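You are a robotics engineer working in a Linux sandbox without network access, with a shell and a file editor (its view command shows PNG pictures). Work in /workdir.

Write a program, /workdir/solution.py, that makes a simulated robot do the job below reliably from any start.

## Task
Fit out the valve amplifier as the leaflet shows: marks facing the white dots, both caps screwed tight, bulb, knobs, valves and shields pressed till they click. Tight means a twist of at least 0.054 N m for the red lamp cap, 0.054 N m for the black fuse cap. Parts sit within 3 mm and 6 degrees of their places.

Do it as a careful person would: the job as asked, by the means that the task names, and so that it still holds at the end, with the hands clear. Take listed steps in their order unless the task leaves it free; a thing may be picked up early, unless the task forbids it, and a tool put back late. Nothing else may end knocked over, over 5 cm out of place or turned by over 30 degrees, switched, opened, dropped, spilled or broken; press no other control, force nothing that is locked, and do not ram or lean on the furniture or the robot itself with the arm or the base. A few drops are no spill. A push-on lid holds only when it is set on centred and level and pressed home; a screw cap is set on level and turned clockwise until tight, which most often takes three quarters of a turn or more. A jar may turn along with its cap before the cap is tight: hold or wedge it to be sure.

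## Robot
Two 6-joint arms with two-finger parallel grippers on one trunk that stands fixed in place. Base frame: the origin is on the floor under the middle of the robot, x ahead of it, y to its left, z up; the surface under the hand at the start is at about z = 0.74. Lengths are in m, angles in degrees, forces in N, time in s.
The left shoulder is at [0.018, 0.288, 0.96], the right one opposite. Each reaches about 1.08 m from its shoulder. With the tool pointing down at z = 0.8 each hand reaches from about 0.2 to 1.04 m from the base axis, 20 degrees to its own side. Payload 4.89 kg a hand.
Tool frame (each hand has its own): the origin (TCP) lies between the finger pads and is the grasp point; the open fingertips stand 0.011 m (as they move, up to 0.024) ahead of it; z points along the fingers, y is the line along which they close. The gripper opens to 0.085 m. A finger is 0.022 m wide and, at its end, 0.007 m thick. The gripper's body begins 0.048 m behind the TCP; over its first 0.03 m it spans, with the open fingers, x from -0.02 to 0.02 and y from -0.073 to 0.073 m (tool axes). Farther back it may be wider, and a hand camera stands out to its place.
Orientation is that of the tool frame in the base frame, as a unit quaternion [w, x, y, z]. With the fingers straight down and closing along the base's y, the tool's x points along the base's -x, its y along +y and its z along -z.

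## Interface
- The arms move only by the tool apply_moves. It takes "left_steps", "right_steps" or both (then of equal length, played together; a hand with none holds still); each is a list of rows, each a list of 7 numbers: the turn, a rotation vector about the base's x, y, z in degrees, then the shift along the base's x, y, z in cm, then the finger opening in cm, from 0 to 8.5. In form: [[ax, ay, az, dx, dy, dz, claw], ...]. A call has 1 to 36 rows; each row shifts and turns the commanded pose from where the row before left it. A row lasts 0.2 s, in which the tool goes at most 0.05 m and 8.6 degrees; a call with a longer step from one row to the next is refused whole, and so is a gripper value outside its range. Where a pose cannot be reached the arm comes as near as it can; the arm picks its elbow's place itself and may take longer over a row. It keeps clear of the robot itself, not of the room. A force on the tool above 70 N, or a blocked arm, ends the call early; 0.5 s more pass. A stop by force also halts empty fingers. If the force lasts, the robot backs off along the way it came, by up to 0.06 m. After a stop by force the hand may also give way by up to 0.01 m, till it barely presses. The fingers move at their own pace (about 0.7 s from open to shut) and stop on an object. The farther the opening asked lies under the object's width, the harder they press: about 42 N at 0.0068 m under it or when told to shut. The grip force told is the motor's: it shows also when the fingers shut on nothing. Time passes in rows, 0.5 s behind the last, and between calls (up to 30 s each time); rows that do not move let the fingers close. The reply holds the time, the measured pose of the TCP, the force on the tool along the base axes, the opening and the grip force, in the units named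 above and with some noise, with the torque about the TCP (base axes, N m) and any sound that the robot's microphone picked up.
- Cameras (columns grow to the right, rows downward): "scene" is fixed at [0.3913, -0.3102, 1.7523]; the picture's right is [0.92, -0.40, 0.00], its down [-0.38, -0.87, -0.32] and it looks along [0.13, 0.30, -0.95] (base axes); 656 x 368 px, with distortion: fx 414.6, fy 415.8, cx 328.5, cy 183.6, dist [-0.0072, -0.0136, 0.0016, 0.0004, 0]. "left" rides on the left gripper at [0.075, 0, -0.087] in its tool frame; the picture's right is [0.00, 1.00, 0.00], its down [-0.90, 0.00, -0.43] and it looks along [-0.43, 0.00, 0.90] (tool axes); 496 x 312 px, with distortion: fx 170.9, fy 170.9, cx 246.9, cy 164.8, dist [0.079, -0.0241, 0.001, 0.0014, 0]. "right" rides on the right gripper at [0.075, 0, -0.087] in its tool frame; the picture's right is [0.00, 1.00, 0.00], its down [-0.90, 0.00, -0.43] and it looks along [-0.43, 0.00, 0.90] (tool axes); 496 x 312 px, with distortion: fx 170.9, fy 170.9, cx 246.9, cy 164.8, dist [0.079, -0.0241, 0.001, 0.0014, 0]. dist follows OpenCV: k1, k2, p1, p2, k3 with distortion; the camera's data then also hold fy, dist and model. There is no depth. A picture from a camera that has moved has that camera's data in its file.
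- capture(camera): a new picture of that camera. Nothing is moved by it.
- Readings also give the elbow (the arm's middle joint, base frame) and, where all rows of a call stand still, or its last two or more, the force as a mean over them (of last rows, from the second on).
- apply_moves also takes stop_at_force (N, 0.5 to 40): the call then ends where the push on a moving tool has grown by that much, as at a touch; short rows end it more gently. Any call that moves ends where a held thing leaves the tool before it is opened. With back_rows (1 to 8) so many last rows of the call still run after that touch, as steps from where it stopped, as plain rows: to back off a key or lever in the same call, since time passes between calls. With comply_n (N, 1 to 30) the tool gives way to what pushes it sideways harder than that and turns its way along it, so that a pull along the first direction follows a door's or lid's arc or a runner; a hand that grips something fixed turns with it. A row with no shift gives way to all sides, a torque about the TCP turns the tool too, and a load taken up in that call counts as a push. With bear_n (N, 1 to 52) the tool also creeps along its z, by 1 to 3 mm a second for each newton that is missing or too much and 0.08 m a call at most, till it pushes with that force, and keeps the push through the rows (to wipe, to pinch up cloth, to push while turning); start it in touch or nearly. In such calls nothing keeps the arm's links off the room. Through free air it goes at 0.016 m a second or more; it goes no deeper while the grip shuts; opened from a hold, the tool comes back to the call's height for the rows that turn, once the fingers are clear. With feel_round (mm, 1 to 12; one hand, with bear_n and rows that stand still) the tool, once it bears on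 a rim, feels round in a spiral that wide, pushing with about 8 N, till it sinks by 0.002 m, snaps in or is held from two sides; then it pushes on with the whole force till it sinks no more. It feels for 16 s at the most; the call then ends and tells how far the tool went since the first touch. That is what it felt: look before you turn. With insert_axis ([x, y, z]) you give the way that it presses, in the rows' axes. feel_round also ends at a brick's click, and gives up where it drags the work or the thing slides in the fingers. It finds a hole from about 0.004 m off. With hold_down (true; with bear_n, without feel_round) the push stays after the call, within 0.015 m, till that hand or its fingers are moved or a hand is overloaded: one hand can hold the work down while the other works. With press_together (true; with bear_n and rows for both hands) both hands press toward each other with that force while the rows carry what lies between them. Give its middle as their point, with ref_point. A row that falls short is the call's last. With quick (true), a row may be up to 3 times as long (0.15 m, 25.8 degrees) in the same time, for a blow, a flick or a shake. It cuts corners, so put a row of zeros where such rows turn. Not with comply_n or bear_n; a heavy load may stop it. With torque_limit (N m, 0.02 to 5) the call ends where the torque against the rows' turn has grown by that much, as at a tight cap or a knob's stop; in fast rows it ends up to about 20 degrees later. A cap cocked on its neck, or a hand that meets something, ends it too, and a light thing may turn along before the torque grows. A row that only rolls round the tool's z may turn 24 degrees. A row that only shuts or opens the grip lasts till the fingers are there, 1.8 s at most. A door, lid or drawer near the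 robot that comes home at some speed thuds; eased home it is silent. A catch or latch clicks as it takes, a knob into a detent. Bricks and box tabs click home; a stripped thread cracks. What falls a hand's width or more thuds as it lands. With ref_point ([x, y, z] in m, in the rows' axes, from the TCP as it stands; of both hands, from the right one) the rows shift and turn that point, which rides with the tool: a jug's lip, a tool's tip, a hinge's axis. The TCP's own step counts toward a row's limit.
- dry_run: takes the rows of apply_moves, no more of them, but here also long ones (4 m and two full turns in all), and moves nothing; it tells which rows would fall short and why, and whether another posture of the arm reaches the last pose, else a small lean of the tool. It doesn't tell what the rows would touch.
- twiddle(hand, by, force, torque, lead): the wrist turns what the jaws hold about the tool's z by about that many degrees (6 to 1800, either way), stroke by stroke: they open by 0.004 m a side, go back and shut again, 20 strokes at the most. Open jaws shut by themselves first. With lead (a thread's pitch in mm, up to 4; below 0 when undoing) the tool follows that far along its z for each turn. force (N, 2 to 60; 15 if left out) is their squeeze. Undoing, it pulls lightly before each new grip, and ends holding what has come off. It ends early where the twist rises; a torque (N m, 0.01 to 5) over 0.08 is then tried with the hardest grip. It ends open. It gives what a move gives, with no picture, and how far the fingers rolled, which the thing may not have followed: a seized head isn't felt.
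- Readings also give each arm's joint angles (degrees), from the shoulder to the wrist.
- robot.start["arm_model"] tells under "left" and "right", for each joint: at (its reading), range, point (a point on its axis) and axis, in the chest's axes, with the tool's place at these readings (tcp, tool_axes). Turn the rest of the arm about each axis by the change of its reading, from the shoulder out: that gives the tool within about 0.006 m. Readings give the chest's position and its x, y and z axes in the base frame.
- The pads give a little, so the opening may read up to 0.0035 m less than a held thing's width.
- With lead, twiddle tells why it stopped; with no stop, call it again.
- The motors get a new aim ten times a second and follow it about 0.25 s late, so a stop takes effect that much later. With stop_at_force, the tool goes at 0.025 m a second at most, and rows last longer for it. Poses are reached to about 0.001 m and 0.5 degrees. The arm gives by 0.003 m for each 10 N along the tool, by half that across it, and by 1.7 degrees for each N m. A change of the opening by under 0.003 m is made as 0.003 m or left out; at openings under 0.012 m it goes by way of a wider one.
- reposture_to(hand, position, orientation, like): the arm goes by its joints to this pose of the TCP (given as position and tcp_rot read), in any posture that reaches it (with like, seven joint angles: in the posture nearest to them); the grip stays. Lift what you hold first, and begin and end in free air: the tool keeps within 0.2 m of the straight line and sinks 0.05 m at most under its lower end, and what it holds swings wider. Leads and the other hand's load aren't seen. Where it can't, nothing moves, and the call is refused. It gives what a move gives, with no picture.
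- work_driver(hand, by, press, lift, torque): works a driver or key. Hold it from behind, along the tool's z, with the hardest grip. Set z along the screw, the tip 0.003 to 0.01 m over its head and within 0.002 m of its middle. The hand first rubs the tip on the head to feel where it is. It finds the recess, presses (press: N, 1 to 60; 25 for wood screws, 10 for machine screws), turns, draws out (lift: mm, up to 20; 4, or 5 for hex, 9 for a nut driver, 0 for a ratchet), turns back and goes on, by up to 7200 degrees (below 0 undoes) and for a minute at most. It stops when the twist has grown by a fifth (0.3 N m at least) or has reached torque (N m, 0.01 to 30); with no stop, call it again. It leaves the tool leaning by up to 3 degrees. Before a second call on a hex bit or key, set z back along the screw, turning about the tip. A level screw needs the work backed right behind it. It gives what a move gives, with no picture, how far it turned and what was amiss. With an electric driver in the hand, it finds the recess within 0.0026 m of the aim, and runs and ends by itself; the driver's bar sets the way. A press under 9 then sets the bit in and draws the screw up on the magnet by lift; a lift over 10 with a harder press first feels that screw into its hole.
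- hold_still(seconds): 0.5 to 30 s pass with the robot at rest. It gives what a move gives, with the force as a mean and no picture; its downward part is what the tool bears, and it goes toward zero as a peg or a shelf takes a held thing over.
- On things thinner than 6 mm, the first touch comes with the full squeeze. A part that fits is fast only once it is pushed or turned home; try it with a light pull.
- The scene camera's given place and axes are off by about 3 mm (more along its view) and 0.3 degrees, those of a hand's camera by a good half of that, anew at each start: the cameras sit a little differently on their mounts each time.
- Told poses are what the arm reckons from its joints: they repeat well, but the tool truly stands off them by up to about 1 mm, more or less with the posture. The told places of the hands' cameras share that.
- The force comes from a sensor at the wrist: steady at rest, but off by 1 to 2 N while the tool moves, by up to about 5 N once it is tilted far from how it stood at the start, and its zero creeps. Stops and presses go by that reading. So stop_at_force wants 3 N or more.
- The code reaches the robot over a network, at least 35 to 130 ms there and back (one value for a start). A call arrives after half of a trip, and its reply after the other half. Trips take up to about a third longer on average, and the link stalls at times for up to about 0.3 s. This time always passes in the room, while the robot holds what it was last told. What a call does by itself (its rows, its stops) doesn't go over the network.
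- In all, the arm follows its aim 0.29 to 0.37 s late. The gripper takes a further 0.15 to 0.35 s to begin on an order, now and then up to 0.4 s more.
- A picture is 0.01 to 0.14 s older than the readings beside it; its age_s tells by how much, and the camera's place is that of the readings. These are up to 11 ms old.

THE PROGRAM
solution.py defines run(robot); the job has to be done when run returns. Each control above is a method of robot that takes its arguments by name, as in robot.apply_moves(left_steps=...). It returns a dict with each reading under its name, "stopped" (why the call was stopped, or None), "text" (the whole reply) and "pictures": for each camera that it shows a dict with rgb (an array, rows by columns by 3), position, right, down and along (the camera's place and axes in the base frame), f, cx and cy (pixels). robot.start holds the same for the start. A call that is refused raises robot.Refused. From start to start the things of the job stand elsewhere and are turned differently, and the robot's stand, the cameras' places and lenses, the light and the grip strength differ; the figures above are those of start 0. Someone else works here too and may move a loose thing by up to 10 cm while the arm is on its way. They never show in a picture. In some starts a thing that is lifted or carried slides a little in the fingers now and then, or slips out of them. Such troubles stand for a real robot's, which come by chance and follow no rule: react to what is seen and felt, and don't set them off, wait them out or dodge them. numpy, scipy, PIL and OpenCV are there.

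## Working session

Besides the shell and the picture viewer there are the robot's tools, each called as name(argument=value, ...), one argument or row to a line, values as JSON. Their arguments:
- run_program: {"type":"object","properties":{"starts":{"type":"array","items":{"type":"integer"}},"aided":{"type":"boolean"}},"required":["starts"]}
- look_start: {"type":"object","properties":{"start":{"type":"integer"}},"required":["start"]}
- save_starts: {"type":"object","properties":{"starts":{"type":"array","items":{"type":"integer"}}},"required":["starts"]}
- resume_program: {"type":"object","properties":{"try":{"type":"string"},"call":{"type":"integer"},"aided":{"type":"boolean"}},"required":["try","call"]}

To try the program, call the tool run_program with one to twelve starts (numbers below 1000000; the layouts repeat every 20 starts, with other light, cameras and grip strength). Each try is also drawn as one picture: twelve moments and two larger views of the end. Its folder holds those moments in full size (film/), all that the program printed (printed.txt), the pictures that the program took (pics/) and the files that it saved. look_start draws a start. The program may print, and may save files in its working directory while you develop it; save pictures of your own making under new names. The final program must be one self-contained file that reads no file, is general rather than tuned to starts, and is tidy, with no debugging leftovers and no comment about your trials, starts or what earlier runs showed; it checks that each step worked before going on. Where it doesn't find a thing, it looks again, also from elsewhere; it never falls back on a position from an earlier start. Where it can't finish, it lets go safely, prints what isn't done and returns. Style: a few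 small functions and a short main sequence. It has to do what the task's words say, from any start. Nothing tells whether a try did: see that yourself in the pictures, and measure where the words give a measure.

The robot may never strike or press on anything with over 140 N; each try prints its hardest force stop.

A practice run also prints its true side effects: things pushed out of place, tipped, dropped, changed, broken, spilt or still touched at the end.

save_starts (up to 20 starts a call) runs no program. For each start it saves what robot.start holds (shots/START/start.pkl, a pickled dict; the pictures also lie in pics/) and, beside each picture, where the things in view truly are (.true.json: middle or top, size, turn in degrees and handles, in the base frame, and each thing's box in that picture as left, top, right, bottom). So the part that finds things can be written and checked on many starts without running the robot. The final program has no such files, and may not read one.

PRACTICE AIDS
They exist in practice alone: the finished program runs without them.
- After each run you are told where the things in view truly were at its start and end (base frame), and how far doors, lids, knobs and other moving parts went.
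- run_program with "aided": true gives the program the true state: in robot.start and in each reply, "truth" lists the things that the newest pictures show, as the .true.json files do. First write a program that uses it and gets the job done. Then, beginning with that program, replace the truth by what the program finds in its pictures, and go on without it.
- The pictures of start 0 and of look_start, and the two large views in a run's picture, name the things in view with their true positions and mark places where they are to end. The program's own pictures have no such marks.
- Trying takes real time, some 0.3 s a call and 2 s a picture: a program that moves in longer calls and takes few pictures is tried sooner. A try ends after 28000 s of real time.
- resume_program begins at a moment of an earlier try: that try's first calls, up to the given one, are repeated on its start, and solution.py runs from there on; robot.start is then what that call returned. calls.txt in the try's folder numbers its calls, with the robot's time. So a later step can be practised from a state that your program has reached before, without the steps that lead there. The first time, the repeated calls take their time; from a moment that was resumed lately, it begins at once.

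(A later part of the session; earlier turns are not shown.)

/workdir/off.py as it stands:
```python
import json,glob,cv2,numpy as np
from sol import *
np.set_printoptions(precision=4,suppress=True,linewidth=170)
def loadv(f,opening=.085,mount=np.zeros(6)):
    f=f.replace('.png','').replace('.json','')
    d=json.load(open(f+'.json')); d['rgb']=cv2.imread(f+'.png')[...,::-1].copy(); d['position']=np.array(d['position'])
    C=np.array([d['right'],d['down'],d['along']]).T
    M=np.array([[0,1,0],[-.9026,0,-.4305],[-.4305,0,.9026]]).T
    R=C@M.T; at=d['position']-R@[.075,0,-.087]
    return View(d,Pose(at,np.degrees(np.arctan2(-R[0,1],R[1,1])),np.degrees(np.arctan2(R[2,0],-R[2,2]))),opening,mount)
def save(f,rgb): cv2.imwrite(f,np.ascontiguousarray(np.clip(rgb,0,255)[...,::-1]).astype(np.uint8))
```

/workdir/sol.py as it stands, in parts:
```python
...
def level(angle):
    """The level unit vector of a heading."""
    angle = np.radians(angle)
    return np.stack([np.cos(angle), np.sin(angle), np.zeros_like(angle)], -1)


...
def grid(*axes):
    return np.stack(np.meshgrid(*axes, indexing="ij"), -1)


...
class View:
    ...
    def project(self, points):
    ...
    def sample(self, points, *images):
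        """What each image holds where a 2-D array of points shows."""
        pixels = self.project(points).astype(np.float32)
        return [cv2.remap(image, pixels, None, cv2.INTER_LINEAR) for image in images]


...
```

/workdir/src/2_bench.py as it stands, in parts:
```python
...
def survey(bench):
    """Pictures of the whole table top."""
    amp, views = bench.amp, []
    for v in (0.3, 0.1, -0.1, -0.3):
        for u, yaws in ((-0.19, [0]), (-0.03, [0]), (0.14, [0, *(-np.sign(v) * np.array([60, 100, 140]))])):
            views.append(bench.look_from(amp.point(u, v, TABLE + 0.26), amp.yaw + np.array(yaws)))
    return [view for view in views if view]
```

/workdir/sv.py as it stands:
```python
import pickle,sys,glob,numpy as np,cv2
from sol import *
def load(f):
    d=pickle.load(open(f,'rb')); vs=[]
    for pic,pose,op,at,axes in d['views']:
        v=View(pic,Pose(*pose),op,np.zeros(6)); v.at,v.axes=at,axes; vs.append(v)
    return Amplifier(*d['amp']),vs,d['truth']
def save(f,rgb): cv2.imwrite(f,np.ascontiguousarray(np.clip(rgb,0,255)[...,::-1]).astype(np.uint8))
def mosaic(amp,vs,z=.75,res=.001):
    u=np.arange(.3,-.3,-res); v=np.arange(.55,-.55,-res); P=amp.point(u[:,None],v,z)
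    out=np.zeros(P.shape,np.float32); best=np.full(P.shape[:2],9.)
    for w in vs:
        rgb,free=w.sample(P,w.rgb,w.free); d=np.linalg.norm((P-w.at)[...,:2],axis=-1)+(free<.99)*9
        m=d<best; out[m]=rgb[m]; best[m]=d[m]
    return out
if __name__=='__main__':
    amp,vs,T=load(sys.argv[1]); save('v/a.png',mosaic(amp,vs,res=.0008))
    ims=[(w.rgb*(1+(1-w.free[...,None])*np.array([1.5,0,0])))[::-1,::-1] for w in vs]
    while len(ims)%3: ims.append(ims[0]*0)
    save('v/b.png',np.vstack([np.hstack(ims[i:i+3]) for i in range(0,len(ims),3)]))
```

run_program(
  starts=[1,4,11,12,13,14,15,16,17,18,19],
  aided=true,
)

```text
start 1: the program ran to its end; ended at 157 s after 92 calls; force stops 0; side effects: none; picture: runs/012_start1/film.png
truly, at the start (base frame, m): mains fuse middle [0.519, -0.29, 0.761], turned -78.0 degrees; small valve middle [0.529, 0.201, 0.75], turned 105.0 degrees; valve shield middle [0.379, 0.001, 0.755], turned 168.0 degrees; small valve middle [0.737, -0.005, 0.75], turned -5.0 degrees; valve shield middle [0.397, -0.154, 0.755], turned 98.0 degrees; small valve middle [0.405, 0.163, 0.75], turned 117.0 degrees; valve shield middle [0.462, -0.159, 0.755], turned 140.0 degrees; power valve middle [0.658, 0.234, 0.756], turned 22.0 degrees; power valve middle [0.752, -0.154, 0.756], turned -9.0 degrees; rectifier valve middle [0.419, 0.082, 0.756], turned -4.0 degrees; cream amplifier knob middle [0.459, -0.338, 0.749], turned 126.0 degrees; black amplifier knob middle [0.761, 0.071, 0.749], turned -133.0 degrees; black amplifier knob middle [0.42, -0.096, 0.749], turned 69.0 degrees; black amplifier knob middle [0.448, -0.239, 0.749], turned -114.0 degrees; cream amplifier knob middle [0.462, 0.007, 0.749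], turned 5.0 degrees; pilot bulb middle [0.728, -0.115, 0.745], turned -112.0 degrees
truly, at the end (base frame, m): small valve middle [0.529, 0.201, 0.75], turned 105.0 degrees; valve shield middle [0.379, 0.001, 0.755], turned 168.0 degrees; small valve middle [0.737, -0.005, 0.75], turned -5.0 degrees; valve shield middle [0.397, -0.154, 0.755], turned 98.0 degrees; small valve middle [0.405, 0.163, 0.75], turned 117.0 degrees; valve shield middle [0.462, -0.159, 0.755], turned 140.0 degrees; power valve middle [0.658, 0.234, 0.756], turned 22.0 degrees; power valve middle [0.752, -0.154, 0.756], turned -9.0 degrees; rectifier valve middle [0.419, 0.082, 0.756], turned -4.0 degrees; cream amplifier knob middle [0.46, -0.338, 0.749], turned 126.0 degrees; black amplifier knob middle [0.761, 0.071, 0.749], turned -133.0 degrees; black amplifier knob middle [0.421, -0.096, 0.749], turned 69.0 degrees; black amplifier knob middle [0.448, -0.239, 0.749], turned -114.0 degrees; cream amplifier knob middle [0.462, 0.007, 0.749], turned 5.0 degrees; pilot bulb middle [0.728, -0.115, 0.745], turned -112.0 degrees; red lamp cap middle [0.543, -0.405, 0.75], turned -27.0 degrees

start 4: the program ran to its end; ended at 174 s after 94 calls; force stops 0; side effects: none; picture: runs/012_start4/film.png
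truly, at the start (base frame, m): mains fuse middle [0.841, -0.315, 0.761], turned -65.0 degrees; small valve middle [0.756, 0.329, 0.75], turned 173.0 degrees; valve shield middle [0.555, -0.06, 0.755], turned -101.0 degrees; small valve middle [0.721, 0.349, 0.75], turned -116.0 degrees; valve shield middle [0.61, -0.239, 0.755], turned 155.0 degrees; small valve middle [0.79, 0.266, 0.75], turned 108.0 degrees; valve shield middle [0.83, -0.054, 0.755], turned -86.0 degrees; power valve middle [0.472, 0.015, 0.755], turned -59.0 degrees; power valve middle [0.525, 0.267, 0.756], turned -107.0 degrees; rectifier valve middle [0.504, 0.17, 0.756], turned -84.0 degrees; cream amplifier knob middle [0.508, -0.275, 0.749], turned 157.0 degrees; black amplifier knob middle [0.556, 0.028, 0.749], turned -29.0 degrees; black amplifier knob middle [0.849, 0.061, 0.749], turned -177.0 degrees; black amplifier knob middle [0.491, -0.18, 0.749], turned 137.0 degrees; cream amplifier knob middle [0.768, -0.261, 0.749], turned -123.0 degrees; pilot bulb middle [0.605, -0.335, 0.745], turned -38.0 degrees
truly, at the end (base frame, m): small valve middle [0.756, 0.329, 0.75], turned 173.0 degrees; valve shield middle [0.555, -0.06, 0.755], turned -101.0 degrees; small valve middle [0.721, 0.349, 0.75], turned -116.0 degrees; valve shield middle [0.61, -0.239, 0.755], turned 155.0 degrees; small valve middle [0.79, 0.266, 0.75], turned 108.0 degrees; valve shield middle [0.83, -0.054, 0.755], turned -86.0 degrees; power valve middle [0.472, 0.015, 0.755], turned -59.0 degrees; power valve middle [0.525, 0.267, 0.756], turned -107.0 degrees; rectifier valve middle [0.504, 0.17, 0.756], turned -84.0 degrees; cream amplifier knob middle [0.509, -0.275, 0.749], turned 158.0 degrees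; black amplifier knob middle [0.556, 0.029, 0.749], turned -29.0 degrees; black amplifier knob middle [0.849, 0.061, 0.749], turned -177.0 degrees; black amplifier knob middle [0.491, -0.181, 0.749], turned 137.0 degrees; cream amplifier knob middle [0.768, -0.261, 0.749], turned -123.0 degrees; pilot bulb middle [0.605, -0.335, 0.745], turned -38.0 degrees; red lamp cap middle [0.847, -0.112, 0.75], turned 79.0 degrees

start 11: the program ran to its end; ended at 160 s after 93 calls; force stops 0; side effects: none; picture: runs/012_start11/film.png
truly, at the start (base frame, m): small valve middle [0.797, 0.119, 0.75], turned -8.0 degrees; valve shield middle [0.629, -0.195, 0.755], turned -146.0 degrees; small valve middle [0.492, 0.34, 0.75], turned -135.0 degrees; valve shield middle [0.815, -0.113, 0.755], turned -168.0 degrees; small valve middle [0.757, 0.193, 0.75], turned -163.0 degrees; valve shield middle [0.489, -0.082, 0.755], turned 125.0 degrees; power valve middle [0.64, 0.356, 0.755], turned 30.0 degrees; power valve middle [0.692, 0.341, 0.755], turned 16.0 degrees; rectifier valve middle [0.466, 0.228, 0.757], turned 129.0 degrees; cream amplifier knob middle [0.503, 0.023, 0.749], turned -72.0 degrees; black amplifier knob middle [0.493, 0.109, 0.749], turned -110.0 degrees; black amplifier knob middle [0.688, -0.3, 0.749], turned -109.0 degrees; black amplifier knob middle [0.442, 0.034, 0.749], turned 100.0 degrees; cream amplifier knob middle [0.547, 0.347, 0.749], turned 86.0 degrees; pilot bulb middle [0.819, -0.268, 0.745], turned -170.0 degrees; red lamp cap middle [0.784, 0.007, 0.75], turned 48.0 degrees
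truly, at the end (base frame, m): small valve middle [0.797, 0.119, 0.75], turned -8.0 degrees; valve shield middle [0.629, -0.195, 0.755], turned -146.0 degrees; small valve middle [0.492, 0.34, 0.75], turned -135.0 degrees; valve shield middle [0.815, -0.113, 0.755], turned -168.0 degrees; small valve middle [0.757, 0.193, 0.75], turned -163.0 degrees; valve shield middle [0.489, -0.082, 0.755], turned 125.0 degrees; power valve middle [0.64, 0.356, 0.755], turned 30.0 degrees; power valve middle [0.692, 0.341, 0.755], turned 16.0 degrees; rectifier valve middle [0.466, 0.228, 0.757], turned 129.0 degrees; cream amplifier knob middle [0.504, 0.023, 0.749], turned -71.0 degrees; black amplifier knob middle [0.492, 0.11, 0.749], turned -110.0 degrees; black amplifier knob middle [0.688, -0.3, 0.749], turned -109.0 degrees; black amplifier knob middle [0.443, 0.035, 0.749], turned 101.0 degrees; cream amplifier knob middle [0.547, 0.347, 0.749], turned 86.0 degrees; red lamp cap middle [0.784, 0.007, 0.75], turned 48.0 degrees; black fuse cap middle [0.48, -0.224, 0.749], turned -110.0 degrees

start 12: the program ran to its end; ended at 168 s after 94 calls; force stops 0; side effects: none; picture: runs/012_start12/film.png
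truly, at the start (base frame, m): mains fuse middle [0.572, -0.201, 0.761], turned -93.0 degrees; small valve middle [0.673, 0.429, 0.75], turned -150.0 degrees; valve shield middle [0.443, 0.031, 0.755], turned 88.0 degrees; small valve middle [0.725, 0.215, 0.75], turned -154.0 degrees; valve shield middle [0.771, -0.203, 0.755], turned -165.0 degrees; small valve middle [0.415, 0.257, 0.75], turned 44.0 degrees; valve shield middle [0.466, -0.099, 0.755], turned -175.0 degrees; power valve middle [0.708, 0.307, 0.756], turned 124.0 degrees; power valve middle [0.596, 0.465, 0.756], turned 1.0 degrees; rectifier valve middle [0.463, 0.378, 0.756], turned 29.0 degrees; cream amplifier knob middle [0.396, -0.067, 0.749], turned -170.0 degrees; black amplifier knob middle [0.448, 0.089, 0.749], turned 9.0 degrees; black amplifier knob middle [0.375, -0.238, 0.749], turned -175.0 degrees; black amplifier knob middle [0.414, -0.145, 0.749], turned -27.0 degrees; cream amplifier knob middle [0.523, 0.398, 0.749], turned 33.0 degrees; pilot bulb middle [0.636, -0.128, 0.745], turned -37.0 degrees
truly, at the end (base frame, m): small valve middle [0.673, 0.429, 0.75], turned -150.0 degrees; valve shield middle [0.443, 0.031, 0.755], turned 88.0 degrees; small valve middle [0.725, 0.215, 0.75], turned -154.0 degrees; valve shield middle [0.771, -0.203, 0.755], turned -165.0 degrees; small valve middle [0.415, 0.257, 0.75], turned 44.0 degrees; valve shield middle [0.466, -0.099, 0.755], turned -175.0 degrees; power valve middle [0.708, 0.307, 0.756], turned 124.0 degrees; power valve middle [0.596, 0.465, 0.756], turned 1.0 degrees; rectifier valve middle [0.463, 0.378, 0.756], turned 29.0 degrees; cream amplifier knob middle [0.396, -0.068, 0.749], turned -170.0 degrees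; black amplifier knob middle [0.448, 0.09, 0.749], turned 9.0 degrees; black amplifier knob middle [0.374, -0.238, 0.749], turned -174.0 degrees; black amplifier knob middle [0.414, -0.145, 0.749], turned -27.0 degrees; cream amplifier knob middle [0.523, 0.398, 0.749], turned 33.0 degrees; pilot bulb middle [0.636, -0.128, 0.745], turned -37.0 degrees; red lamp cap middle [0.699, -0.263, 0.75], turned 172.0 degrees

start 13: the program ran to its end; ended at 182 s after 94 calls; force stops 0; side effects: none; picture: runs/012_start13/film.png
truly, at the start (base frame, m): small valve middle [0.606, 0.382, 0.75], turned -152.0 degrees; valve shield middle [0.736, -0.192, 0.755], turned -119.0 degrees; small valve middle [0.66, 0.407, 0.75], turned 15.0 degrees; valve shield middle [0.926, -0.24, 0.755], turned 152.0 degrees; small valve middle [0.539, 0.196, 0.75], turned 4.0 degrees; valve shield middle [0.657, -0.23, 0.755], turned 98.0 degrees; power valve middle [0.76, 0.27, 0.756], turned 138.0 degrees; power valve middle [0.516, 0.291, 0.756], turned 156.0 degrees; rectifier valve middle [0.474, -0.022, 0.756], turned 17.0 degrees; cream amplifier knob middle [0.488, 0.04, 0.749], turned 25.0 degrees; black amplifier knob middle [0.822, 0.187, 0.749], turned 11.0 degrees; black amplifier knob middle [0.561, -0.046, 0.749], turned -168.0 degrees; black amplifier knob middle [0.561, -0.185, 0.749], turned -149.0 degrees; cream amplifier knob middle [0.837, 0.061, 0.749], turned -17.0 degrees; pilot bulb middle [0.836, -0.054, 0.745], turned -168.0 degrees; red lamp cap middle [0.548, -0.131, 0.75], turned -62.0 degrees
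truly, at the end (base frame, m): small valve middle [0.606, 0.382, 0.75], turned -152.0 degrees; valve shield middle [0.736, -0.192, 0.755], turned -119.0 degrees; small valve middle [0.66, 0.407, 0.75], turned 15.0 degrees; valve shield middle [0.926, -0.24, 0.755], turned 152.0 degrees; small valve middle [0.539, 0.196, 0.75], turned 4.0 degrees; valve shield middle [0.657, -0.23, 0.755], turned 98.0 degrees; power valve middle [0.76, 0.27, 0.756], turned 138.0 degrees; power valve middle [0.516, 0.291, 0.756], turned 156.0 degrees; rectifier valve middle [0.474, -0.022, 0.756], turned 17.0 degrees; cream amplifier knob middle [0.488, 0.04, 0.749], turned 26.0 degrees; black amplifier knob middle [0.822, 0.187, 0.749], turned 11.0 degrees; black amplifier knob middle [0.56, -0.046, 0.749], turned -166.0 degrees; black amplifier knob middle [0.561, -0.185, 0.749], turned -149.0 degrees; cream amplifier knob middle [0.837, 0.061, 0.749], turned -17.0 degrees; pilot bulb middle [0.836, -0.054, 0.745], turned -168.0 degrees; red lamp cap middle [0.548, -0.131, 0.75], turned -62.0 degrees

start 14: the program ran to its end; ended at 173 s after 95 calls; force stops 0; side effects: none; picture: runs/012_start14/film.png
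truly, at the start (base frame, m): mains fuse middle [0.703, -0.225, 0.761], turned -105.0 degrees; small valve middle [0.75, 0.27, 0.75], turned 41.0 degrees; valve shield middle [0.544, -0.229, 0.755], turned 151.0 degrees; small valve middle [0.724, 0.332, 0.75], turned -78.0 degrees; valve shield middle [0.783, 0.025, 0.755], turned -168.0 degrees; small valve middle [0.456, 0.243, 0.75], turned 176.0 degrees; valve shield middle [0.796, -0.308, 0.755], turned 84.0 degrees; power valve middle [0.492, 0.122, 0.756], turned -102.0 degrees; power valve middle [0.683, 0.34, 0.756], turned -8.0 degrees; rectifier valve middle [0.779, 0.18, 0.756], turned 136.0 degrees; cream amplifier knob middle [0.626, -0.182, 0.749], turned -129.0 degrees; black amplifier knob middle [0.444, 0.16, 0.749], turned -163.0 degrees; black amplifier knob middle [0.448, -0.3, 0.749], turned -62.0 degrees; black amplifier knob middle [0.527, 0.336, 0.749], turned 167.0 degrees; cream amplifier knob middle [0.451, -0.165, 0.749], turned 77.0 degrees; pilot bulb middle [0.434, -0.214, 0.745], turned 156.0 degrees
truly, at the end (base frame, m): small valve middle [0.75, 0.27, 0.75], turned 41.0 degrees; valve shield middle [0.544, -0.229, 0.755], turned 151.0 degrees; small valve middle [0.724, 0.332, 0.75], turned -78.0 degrees; valve shield middle [0.783, 0.025, 0.755], turned -168.0 degrees; small valve middle [0.456, 0.243, 0.75], turned 176.0 degrees; valve shield middle [0.796, -0.308, 0.755], turned 84.0 degrees; power valve middle [0.492, 0.124, 0.755], turned -107.0 degrees; power valve middle [0.683, 0.34, 0.756], turned -8.0 degrees; rectifier valve middle [0.779, 0.18, 0.756], turned 136.0 degrees; cream amplifier knob middle [0.626, -0.182, 0.749], turned -129.0 degrees; black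 amplifier knob middle [0.445, 0.161, 0.749], turned -163.0 degrees; black amplifier knob middle [0.448, -0.3, 0.749], turned -63.0 degrees; black amplifier knob middle [0.528, 0.337, 0.749], turned 166.0 degrees; cream amplifier knob middle [0.451, -0.165, 0.749], turned 77.0 degrees; pilot bulb middle [0.434, -0.214, 0.745], turned 156.0 degrees; red lamp cap middle [0.498, -0.312, 0.75], turned -104.0 degrees

start 15: the program ran to its end; ended at 172 s after 93 calls; force stops 0; side effects: none; picture: runs/012_start15/film.png
truly, at the start (base frame, m): mains fuse middle [0.678, -0.169, 0.761], turned -96.0 degrees; small valve middle [0.444, 0.29, 0.75], turned -135.0 degrees; valve shield middle [0.657, -0.107, 0.755], turned -71.0 degrees; small valve middle [0.541, 0.414, 0.75], turned -179.0 degrees; valve shield middle [0.412, 0.005, 0.755], turned 73.0 degrees; small valve middle [0.692, 0.436, 0.75], turned -171.0 degrees; valve shield middle [0.559, -0.108, 0.755], turned -42.0 degrees; power valve middle [0.62, 0.424, 0.755], turned -129.0 degrees; power valve middle [0.424, 0.353, 0.756], turned 122.0 degrees; rectifier valve middle [0.714, 0.312, 0.756], turned 31.0 degrees; cream amplifier knob middle [0.45, -0.145, 0.749], turned -101.0 degrees; black amplifier knob middle [0.433, 0.182, 0.749], turned 48.0 degrees; black amplifier knob middle [0.466, 0.125, 0.749], turned -123.0 degrees; black amplifier knob middle [0.442, 0.455, 0.749], turned -116.0 degrees; cream amplifier knob middle [0.408, -0.072, 0.749], turned 13.0 degrees; pilot bulb middle [0.821, -0.196, 0.745], turned -63.0 degrees
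truly, at the end (base frame, m): mains fuse middle [0.678, -0.169, 0.761], turned -96.0 degrees; small valve middle [0.444, 0.29, 0.75], turned -135.0 degrees; valve shield middle [0.657, -0.107, 0.755], turned -71.0 degrees; small valve middle [0.541, 0.414, 0.75], turned -179.0 degrees; valve shield middle [0.412, 0.005, 0.755], turned 73.0 degrees; small valve middle [0.692, 0.436, 0.75], turned -171.0 degrees; valve shield middle [0.559, -0.108, 0.755], turned -42.0 degrees; power valve middle [0.62, 0.424, 0.755], turned -129.0 degrees; rectifier valve middle [0.714, 0.312, 0.756], turned 31.0 degrees; cream amplifier knob middle [0.45, -0.145, 0.749], turned -102.0 degrees; black amplifier knob middle [0.434, 0.182, 0.749], turned 49.0 degrees; black amplifier knob middle [0.465, 0.125, 0.749], turned -122.0 degrees; cream amplifier knob middle [0.408, -0.072, 0.749], turned 13.0 degrees; pilot bulb middle [0.821, -0.196, 0.745], turned -63.0 degrees; red lamp cap middle [0.472, -0.077, 0.75], turned -33.0 degrees; black fuse cap middle [0.496, -0.211, 0.749], turned 85.0 degrees

start 16: the program ran to its end; ended at 156 s after 92 calls; force stops 0; side effects: none; picture: runs/012_start16/film.png
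truly, at the start (base frame, m): mains fuse middle [0.636, -0.391, 0.761], turned -62.0 degrees; small valve middle [0.42, 0.159, 0.75], turned 112.0 degrees; valve shield middle [0.529, -0.305, 0.755], turned -104.0 degrees; small valve middle [0.396, 0.061, 0.75], turned -85.0 degrees; valve shield middle [0.448, -0.143, 0.755], turned -96.0 degrees; small valve middle [0.453, 0.21, 0.75], turned -135.0 degrees; valve shield middle [0.746, -0.116, 0.755], turned -135.0 degrees; power valve middle [0.674, 0.231, 0.756], turned -109.0 degrees; power valve middle [0.716, 0.177, 0.756], turned 63.0 degrees; rectifier valve middle [0.724, -0.038, 0.756], turned 84.0 degrees; cream amplifier knob middle [0.674, -0.302, 0.749], turned 102.0 degrees; black amplifier knob middle [0.399, -0.066, 0.749], turned -92.0 degrees; black amplifier knob middle [0.461, -0.2, 0.749], turned -168.0 degrees; black amplifier knob middle [0.446, -0.01, 0.749], turned -115.0 degrees; cream amplifier knob middle [0.384, -0.29, 0.749], turned 164.0 degrees; pilot bulb middle [0.456, -0.269, 0.745], turned -171.0 degrees
truly, at the end (base frame, m): mains fuse middle [0.636, -0.391, 0.761], turned -62.0 degrees; small valve middle [0.42, 0.159, 0.75], turned 112.0 degrees; valve shield middle [0.529, -0.305, 0.755], turned -104.0 degrees; small valve middle [0.396, 0.061, 0.75], turned -85.0 degrees; valve shield middle [0.448, -0.143, 0.755], turned -96.0 degrees; small valve middle [0.453, 0.21, 0.75], turned -135.0 degrees; valve shield middle [0.746, -0.116, 0.755], turned -135.0 degrees; power valve middle [0.674, 0.231, 0.756], turned -109.0 degrees; power valve middle [0.716, 0.177, 0.756], turned 63.0 degrees; rectifier valve middle [0.724, -0.038, 0.756], turned 84.0 degrees; cream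 amplifier knob middle [0.674, -0.302, 0.749], turned 102.0 degrees; black amplifier knob middle [0.398, -0.065, 0.749], turned -92.0 degrees; black amplifier knob middle [0.461, -0.201, 0.749], turned -167.0 degrees; black amplifier knob middle [0.447, -0.01, 0.749], turned -115.0 degrees; pilot bulb middle [0.456, -0.269, 0.745], turned -171.0 degrees; red lamp cap middle [0.532, -0.363, 0.75], turned -89.0 degrees

start 17: the program ran to its end; ended at 177 s after 95 calls; force stops 0; side effects: none; picture: runs/012_start17/film.png
truly, at the start (base frame, m): mains fuse middle [0.629, -0.145, 0.761], turned -85.0 degrees; valve shield middle [0.436, -0.057, 0.755], turned 60.0 degrees; small valve middle [0.719, 0.126, 0.75], turned 91.0 degrees; valve shield middle [0.38, -0.221, 0.755], turned -147.0 degrees; small valve middle [0.555, 0.366, 0.751], turned 83.0 degrees; valve shield middle [0.535, -0.201, 0.755], turned 127.0 degrees; power valve middle [0.696, 0.364, 0.755], turned 104.0 degrees; power valve middle [0.747, 0.403, 0.756], turned -172.0 degrees; rectifier valve middle [0.44, 0.268, 0.756], turned 43.0 degrees; cream amplifier knob middle [0.737, -0.059, 0.749], turned -113.0 degrees; black amplifier knob middle [0.442, 0.114, 0.749], turned 29.0 degrees; black amplifier knob middle [0.376, -0.143, 0.749], turned 73.0 degrees; black amplifier knob middle [0.447, 0.328, 0.749], turned 30.0 degrees; cream amplifier knob middle [0.424, -0.146, 0.749], turned 2.0 degrees; pilot bulb middle [0.512, -0.117, 0.745], turned -87.0 degrees; red lamp cap middle [0.701, -0.205, 0.75], turned -66.0 degrees
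truly, at the end (base frame, m): mains fuse middle [0.629, -0.145, 0.761], turned -85.0 degrees; small valve middle [0.764, 0.316, 0.75], turned -37.0 degrees; valve shield middle [0.436, -0.057, 0.755], turned 60.0 degrees; small valve middle [0.719, 0.126, 0.75], turned 91.0 degrees; valve shield middle [0.38, -0.221, 0.755], turned -147.0 degrees; small valve middle [0.555, 0.366, 0.751], turned 83.0 degrees; valve shield middle [0.535, -0.201, 0.755], turned 127.0 degrees; power valve middle [0.696, 0.364, 0.755], turned 104.0 degrees; power valve middle [0.747, 0.403, 0.756], turned -172.0 degrees; rectifier valve middle [0.438, 0.269, 0.756], turned 124.0 degrees; cream amplifier knob middle [0.737, -0.059, 0.749], turned -113.0 degrees; black amplifier knob middle [0.442, 0.114, 0.749], turned 29.0 degrees; black amplifier knob middle [0.375, -0.144, 0.749], turned 72.0 degrees; black amplifier knob middle [0.447, 0.328, 0.749], turned 30.0 degrees; cream amplifier knob middle [0.424, -0.146, 0.749], turned 2.0 degrees; pilot bulb middle [0.512, -0.117, 0.745], turned -87.0 degrees
truly, parts that move: brown flat box inner wall turns from 90 (shut) to 0 (open) degrees: -0 at the start, -0 to -0 on the way, -0 at the end

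start 18: the program ran to its end; ended at 171 s after 93 calls; force stops 0; side effects: none; picture: runs/012_start18/film.png
truly, at the start (base frame, m): mains fuse middle [0.623, -0.084, 0.761], turned -110.0 degrees; small valve middle [0.394, 0.317, 0.75], turned 73.0 degrees; valve shield middle [0.795, -0.143, 0.755], turned 102.0 degrees; small valve middle [0.448, 0.38, 0.75], turned 87.0 degrees; valve shield middle [0.739, -0.079, 0.755], turned 0.0 degrees; small valve middle [0.694, 0.405, 0.75], turned -165.0 degrees; valve shield middle [0.526, -0.138, 0.755], turned -100.0 degrees; power valve middle [0.431, 0.142, 0.755], turned -162.0 degrees; power valve middle [0.763, 0.336, 0.756], turned -164.0 degrees; rectifier valve middle [0.63, 0.437, 0.756], turned 11.0 degrees; cream amplifier knob middle [0.45, 0.3, 0.749], turned -133.0 degrees; black amplifier knob middle [0.415, 0.033, 0.749], turned 125.0 degrees; black amplifier knob middle [0.465, 0.024, 0.749], turned -16.0 degrees; black amplifier knob middle [0.472, -0.076, 0.749], turned -18.0 degrees; cream amplifier knob middle [0.436, -0.141, 0.749], turned -92.0 degrees; pilot bulb middle [0.436, -0.191, 0.745], turned -178.0 degrees
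truly, at the end (base frame, m): mains fuse middle [0.623, -0.084, 0.761], turned -110.0 degrees; small valve middle [0.394, 0.317, 0.75], turned 73.0 degrees; valve shield middle [0.795, -0.143, 0.755], turned 102.0 degrees; valve shield middle [0.739, -0.079, 0.755], turned 0.0 degrees; small valve middle [0.694, 0.405, 0.75], turned -165.0 degrees; valve shield middle [0.526, -0.138, 0.755], turned -100.0 degrees; power valve middle [0.431, 0.142, 0.755], turned -162.0 degrees; power valve middle [0.763, 0.336, 0.756], turned -164.0 degrees; rectifier valve middle [0.63, 0.437, 0.756], turned 11.0 degrees; cream amplifier knob middle [0.449, 0.3, 0.749], turned -133.0 degrees; black amplifier knob middle [0.416, 0.033, 0.749], turned 124.0 degrees; black amplifier knob middle [0.466, 0.024, 0.749], turned -17.0 degrees; black amplifier knob middle [0.472, -0.076, 0.749], turned -18.0 degrees; cream amplifier knob middle [0.436, -0.141, 0.749], turned -92.0 degrees; pilot bulb middle [0.436, -0.191, 0.745], turned -178.0 degrees; red lamp cap middle [0.589, -0.19, 0.75], turned 147.0 degrees

start 19: the program ran to its end; ended at 175 s after 95 calls; force stops 0; side effects: none; picture: runs/012_start19/film.png
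truly, at the start (base frame, m): mains fuse middle [0.669, -0.26, 0.761], turned -65.0 degrees; small valve middle [0.683, 0.292, 0.75], turned 115.0 degrees; valve shield middle [0.509, -0.164, 0.755], turned 113.0 degrees; small valve middle [0.769, 0.188, 0.75], turned 106.0 degrees; valve shield middle [0.542, -0.334, 0.755], turned 129.0 degrees; small valve middle [0.755, 0.249, 0.75], turned 6.0 degrees; valve shield middle [0.467, -0.328, 0.755], turned 39.0 degrees; power valve middle [0.481, 0.269, 0.756], turned 21.0 degrees; power valve middle [0.791, 0.126, 0.756], turned -74.0 degrees; rectifier valve middle [0.437, -0.033, 0.756], turned 150.0 degrees; cream amplifier knob middle [0.498, 0.081, 0.749], turned 111.0 degrees; black amplifier knob middle [0.527, -0.048, 0.749], turned -98.0 degrees; black amplifier knob middle [0.789, 0.038, 0.749], turned 117.0 degrees; black amplifier knob middle [0.446, 0.052, 0.749], turned 169.0 degrees; cream amplifier knob middle [0.584, -0.263, 0.749], turned -152.0 degrees; pilot bulb middle [0.609, -0.334, 0.745], turned -102.0 degrees
truly, at the end (base frame, m): small valve middle [0.683, 0.292, 0.75], turned 115.0 degrees; valve shield middle [0.509, -0.164, 0.755], turned 113.0 degrees; small valve middle [0.769, 0.188, 0.75], turned 106.0 degrees; valve shield middle [0.542, -0.334, 0.755], turned 129.0 degrees; small valve middle [0.755, 0.249, 0.75], turned 6.0 degrees; valve shield middle [0.467, -0.328, 0.755], turned 39.0 degrees; power valve middle [0.481, 0.269, 0.756], turned 21.0 degrees; power valve middle [0.791, 0.126, 0.756], turned -74.0 degrees; rectifier valve middle [0.437, -0.033, 0.756], turned 150.0 degrees; black amplifier knob middle [0.527, -0.048, 0.749], turned -99.0 degrees;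 black amplifier knob middle [0.789, 0.038, 0.749], turned 117.0 degrees; black amplifier knob middle [0.446, 0.053, 0.749], turned 170.0 degrees; cream amplifier knob middle [0.584, -0.263, 0.749], turned -152.0 degrees; pilot bulb middle [0.609, -0.334, 0.745], turned -102.0 degrees; red lamp cap middle [0.857, -0.276, 0.75], turned -171.0 degrees; black fuse cap middle [0.447, -0.199, 0.749], turned 128.0 degrees
```

```bash
cd /workdir
mkdir -p data; for f in runs/01[012]_start*/survey.pkl; do n=$(echo $f | sed 's/.*start//; s/\/.*//'); ln -sf ../$f data/$n.pkl; done; ls data | wc -l
python - <<'E'
import glob,re,numpy as np
for f in sorted(glob.glob('/workdir/runs/012_*/log.txt')):
    prev=None
    for l in open(f):
        if l.startswith('MOVED') or 'reach' in l: print(f,l[:200])
        m=re.match(r'REL (\w+) \[(.*)\] \((.*), (.*)\) (.*)',l)
        if l.startswith('REL') and not m: print(f,l)
        if m:
            x=np.array(m[2].split(),float); cur=np.r_[x,float(m[3]),float(m[4])]
            if m[1] not in('over','grip') and np.abs(cur-prev).max()>2: print(f,m[1],prev,cur)
            prev=cur
E
cat > t7.py <<'E'
from sv import *
ims=[]
for s in sys.argv[1:]:
    amp,vs,T=load(f'data/{s}.pkl'); m=mosaic(amp,vs,res=.00125)[10:-20,50:-50].copy(); cv2.putText(m,s,(5,25),0,1,(255,255,0),2); ims.append(m)
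save('v/a.png',np.vstack([np.hstack(ims[i:i+2]) for i in range(0,len(ims),2)]))
E
python t7.py 1 3 4 11 14 16
```

```text
20
```

View /workdir/v/a.png

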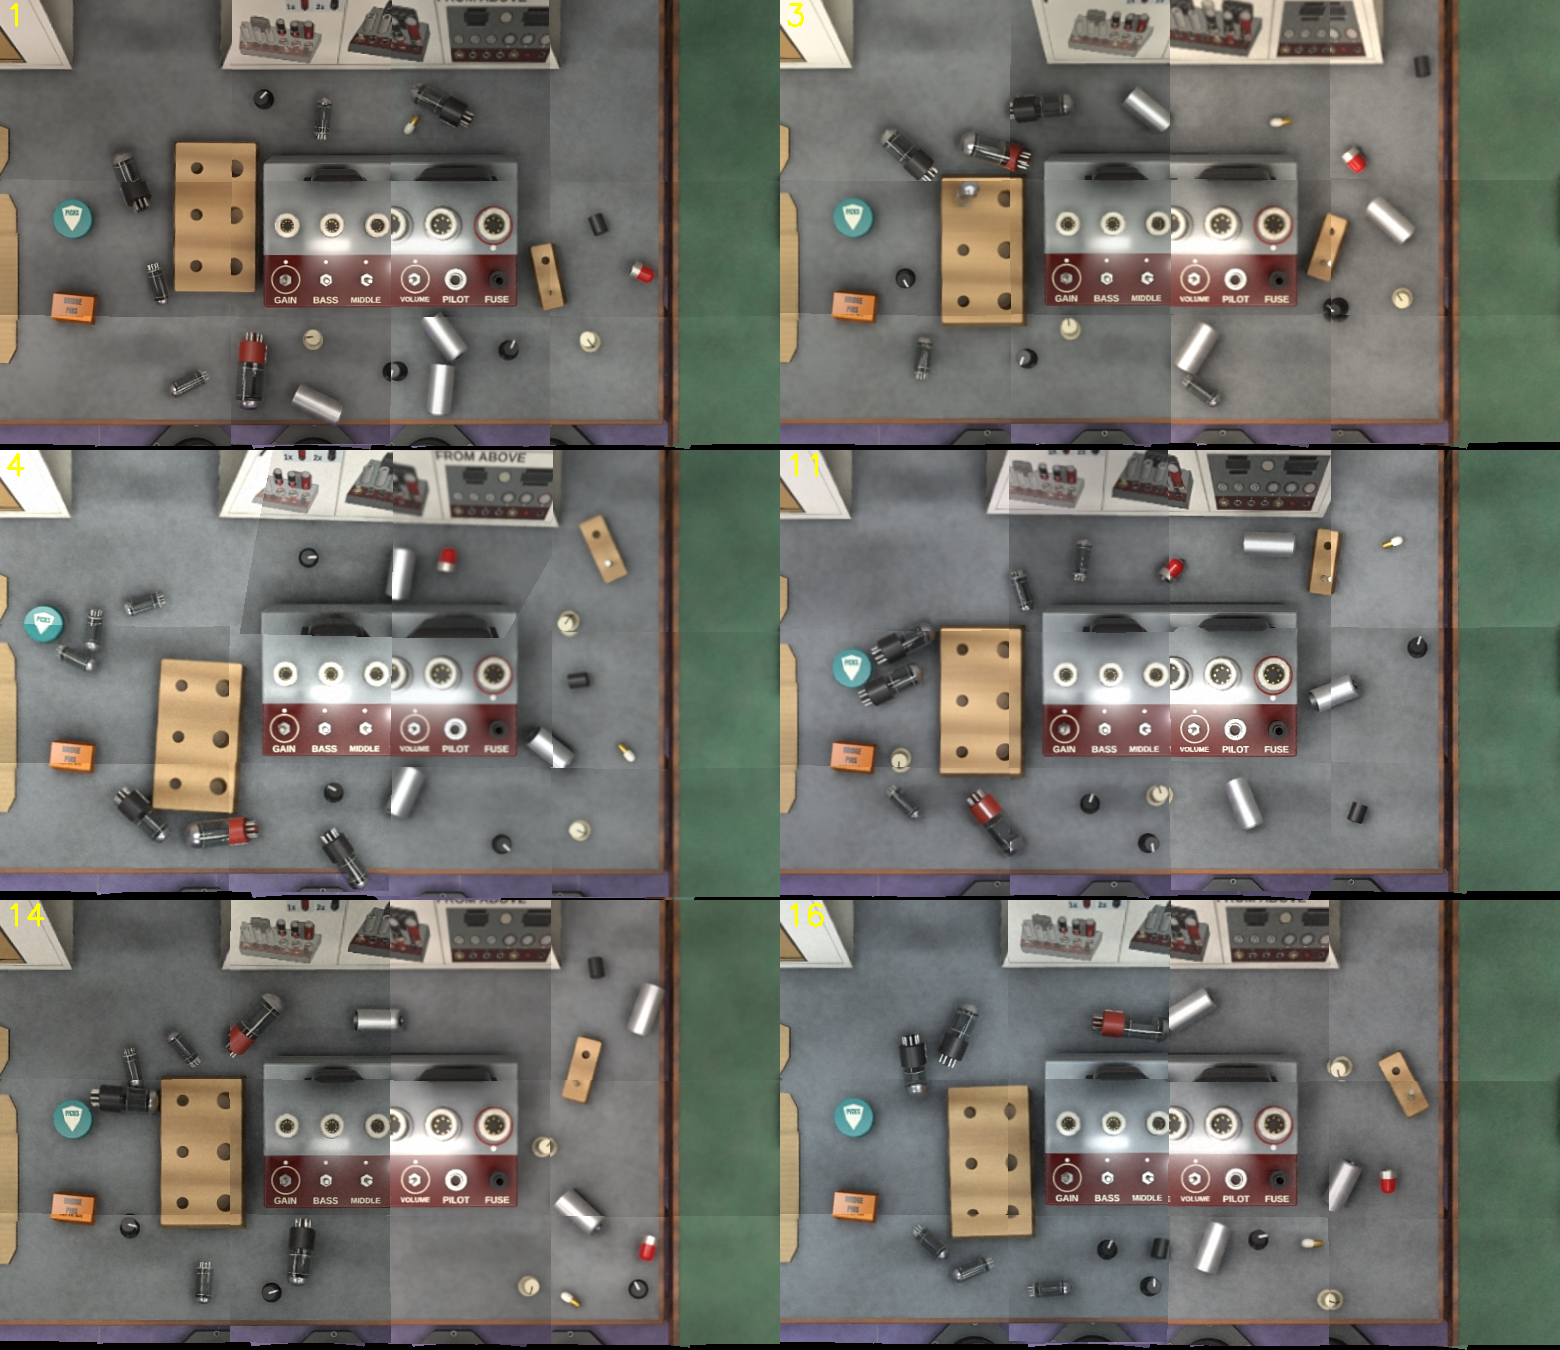

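```bash
cd /workdir && cat > t8.py <<'E'
from off import *
import pickle
# close orthos of the parts in start 0 (run 005 pictures), along their axes
fs=sorted(glob.glob('runs/00[5789]_start0/pics/*t.png'))
vs=[loadv(f) for f in fs]
items=[('rect',.494,.195,.7565,-51),('power',.507,.294,.7555,-116),('small',.789,.214,.7505,-21),('small',.788,.139,.7505,-149),('shield',.686,-.191,.7545,126),('lamp',.502,-.077,.7505,-88),('fcap',.7393,-.2259,.749,180),('bulb',.567,-.186,.745,76),('bk',.437,-.235,.758,0),('ck',.447,-.078,.758,0)]
ims=[]
for n,x,y,z,h in items:
    c=np.array([x,y,z]); best=None
    for v,f in zip(vs,fs):
        d=v.at-c; P=c+grid(np.linspace(-.02,.02,5),np.linspace(-.02,.02,5),[0])[:,:,0]
        if v.sample(P,v.free)[0].min()<.99: continue
        sc=np.linalg.norm(d)*(1+4*abs(d@level(h))/np.linalg.norm(d))*(1+np.hypot(*d[:2])/d[2])
        if best is None or sc<best[0]: best=(sc,v,f)
    v=best[1]; r=.0002
    P=c+np.arange(-125,125)[:,None,None]*r*level(h+90)+np.arange(-275,275)[None,:,None]*r*level(h)
    im=cv2.remap(v.rgb,v.project(P).astype(np.float32),None,cv2.INTER_CUBIC)
    for k in range(25,550,50): im[:8,k]=(255,255,0); im[-8:,k]=(255,255,0)
    for k in range(25,250,50): im[k,:8]=(255,255,0)
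    cv2.putText(im,f'{n} {(v.at-c).round(2)}',(10,25),0,.5,(255,255,0),1); ims.append(im)
ims+= [ims[0]*0]*2
save('v/a.png',np.vstack([np.hstack(ims[i:i+3]) for i in range(0,12,3)]))
E
python t8.py
```

```text
(no output)
```

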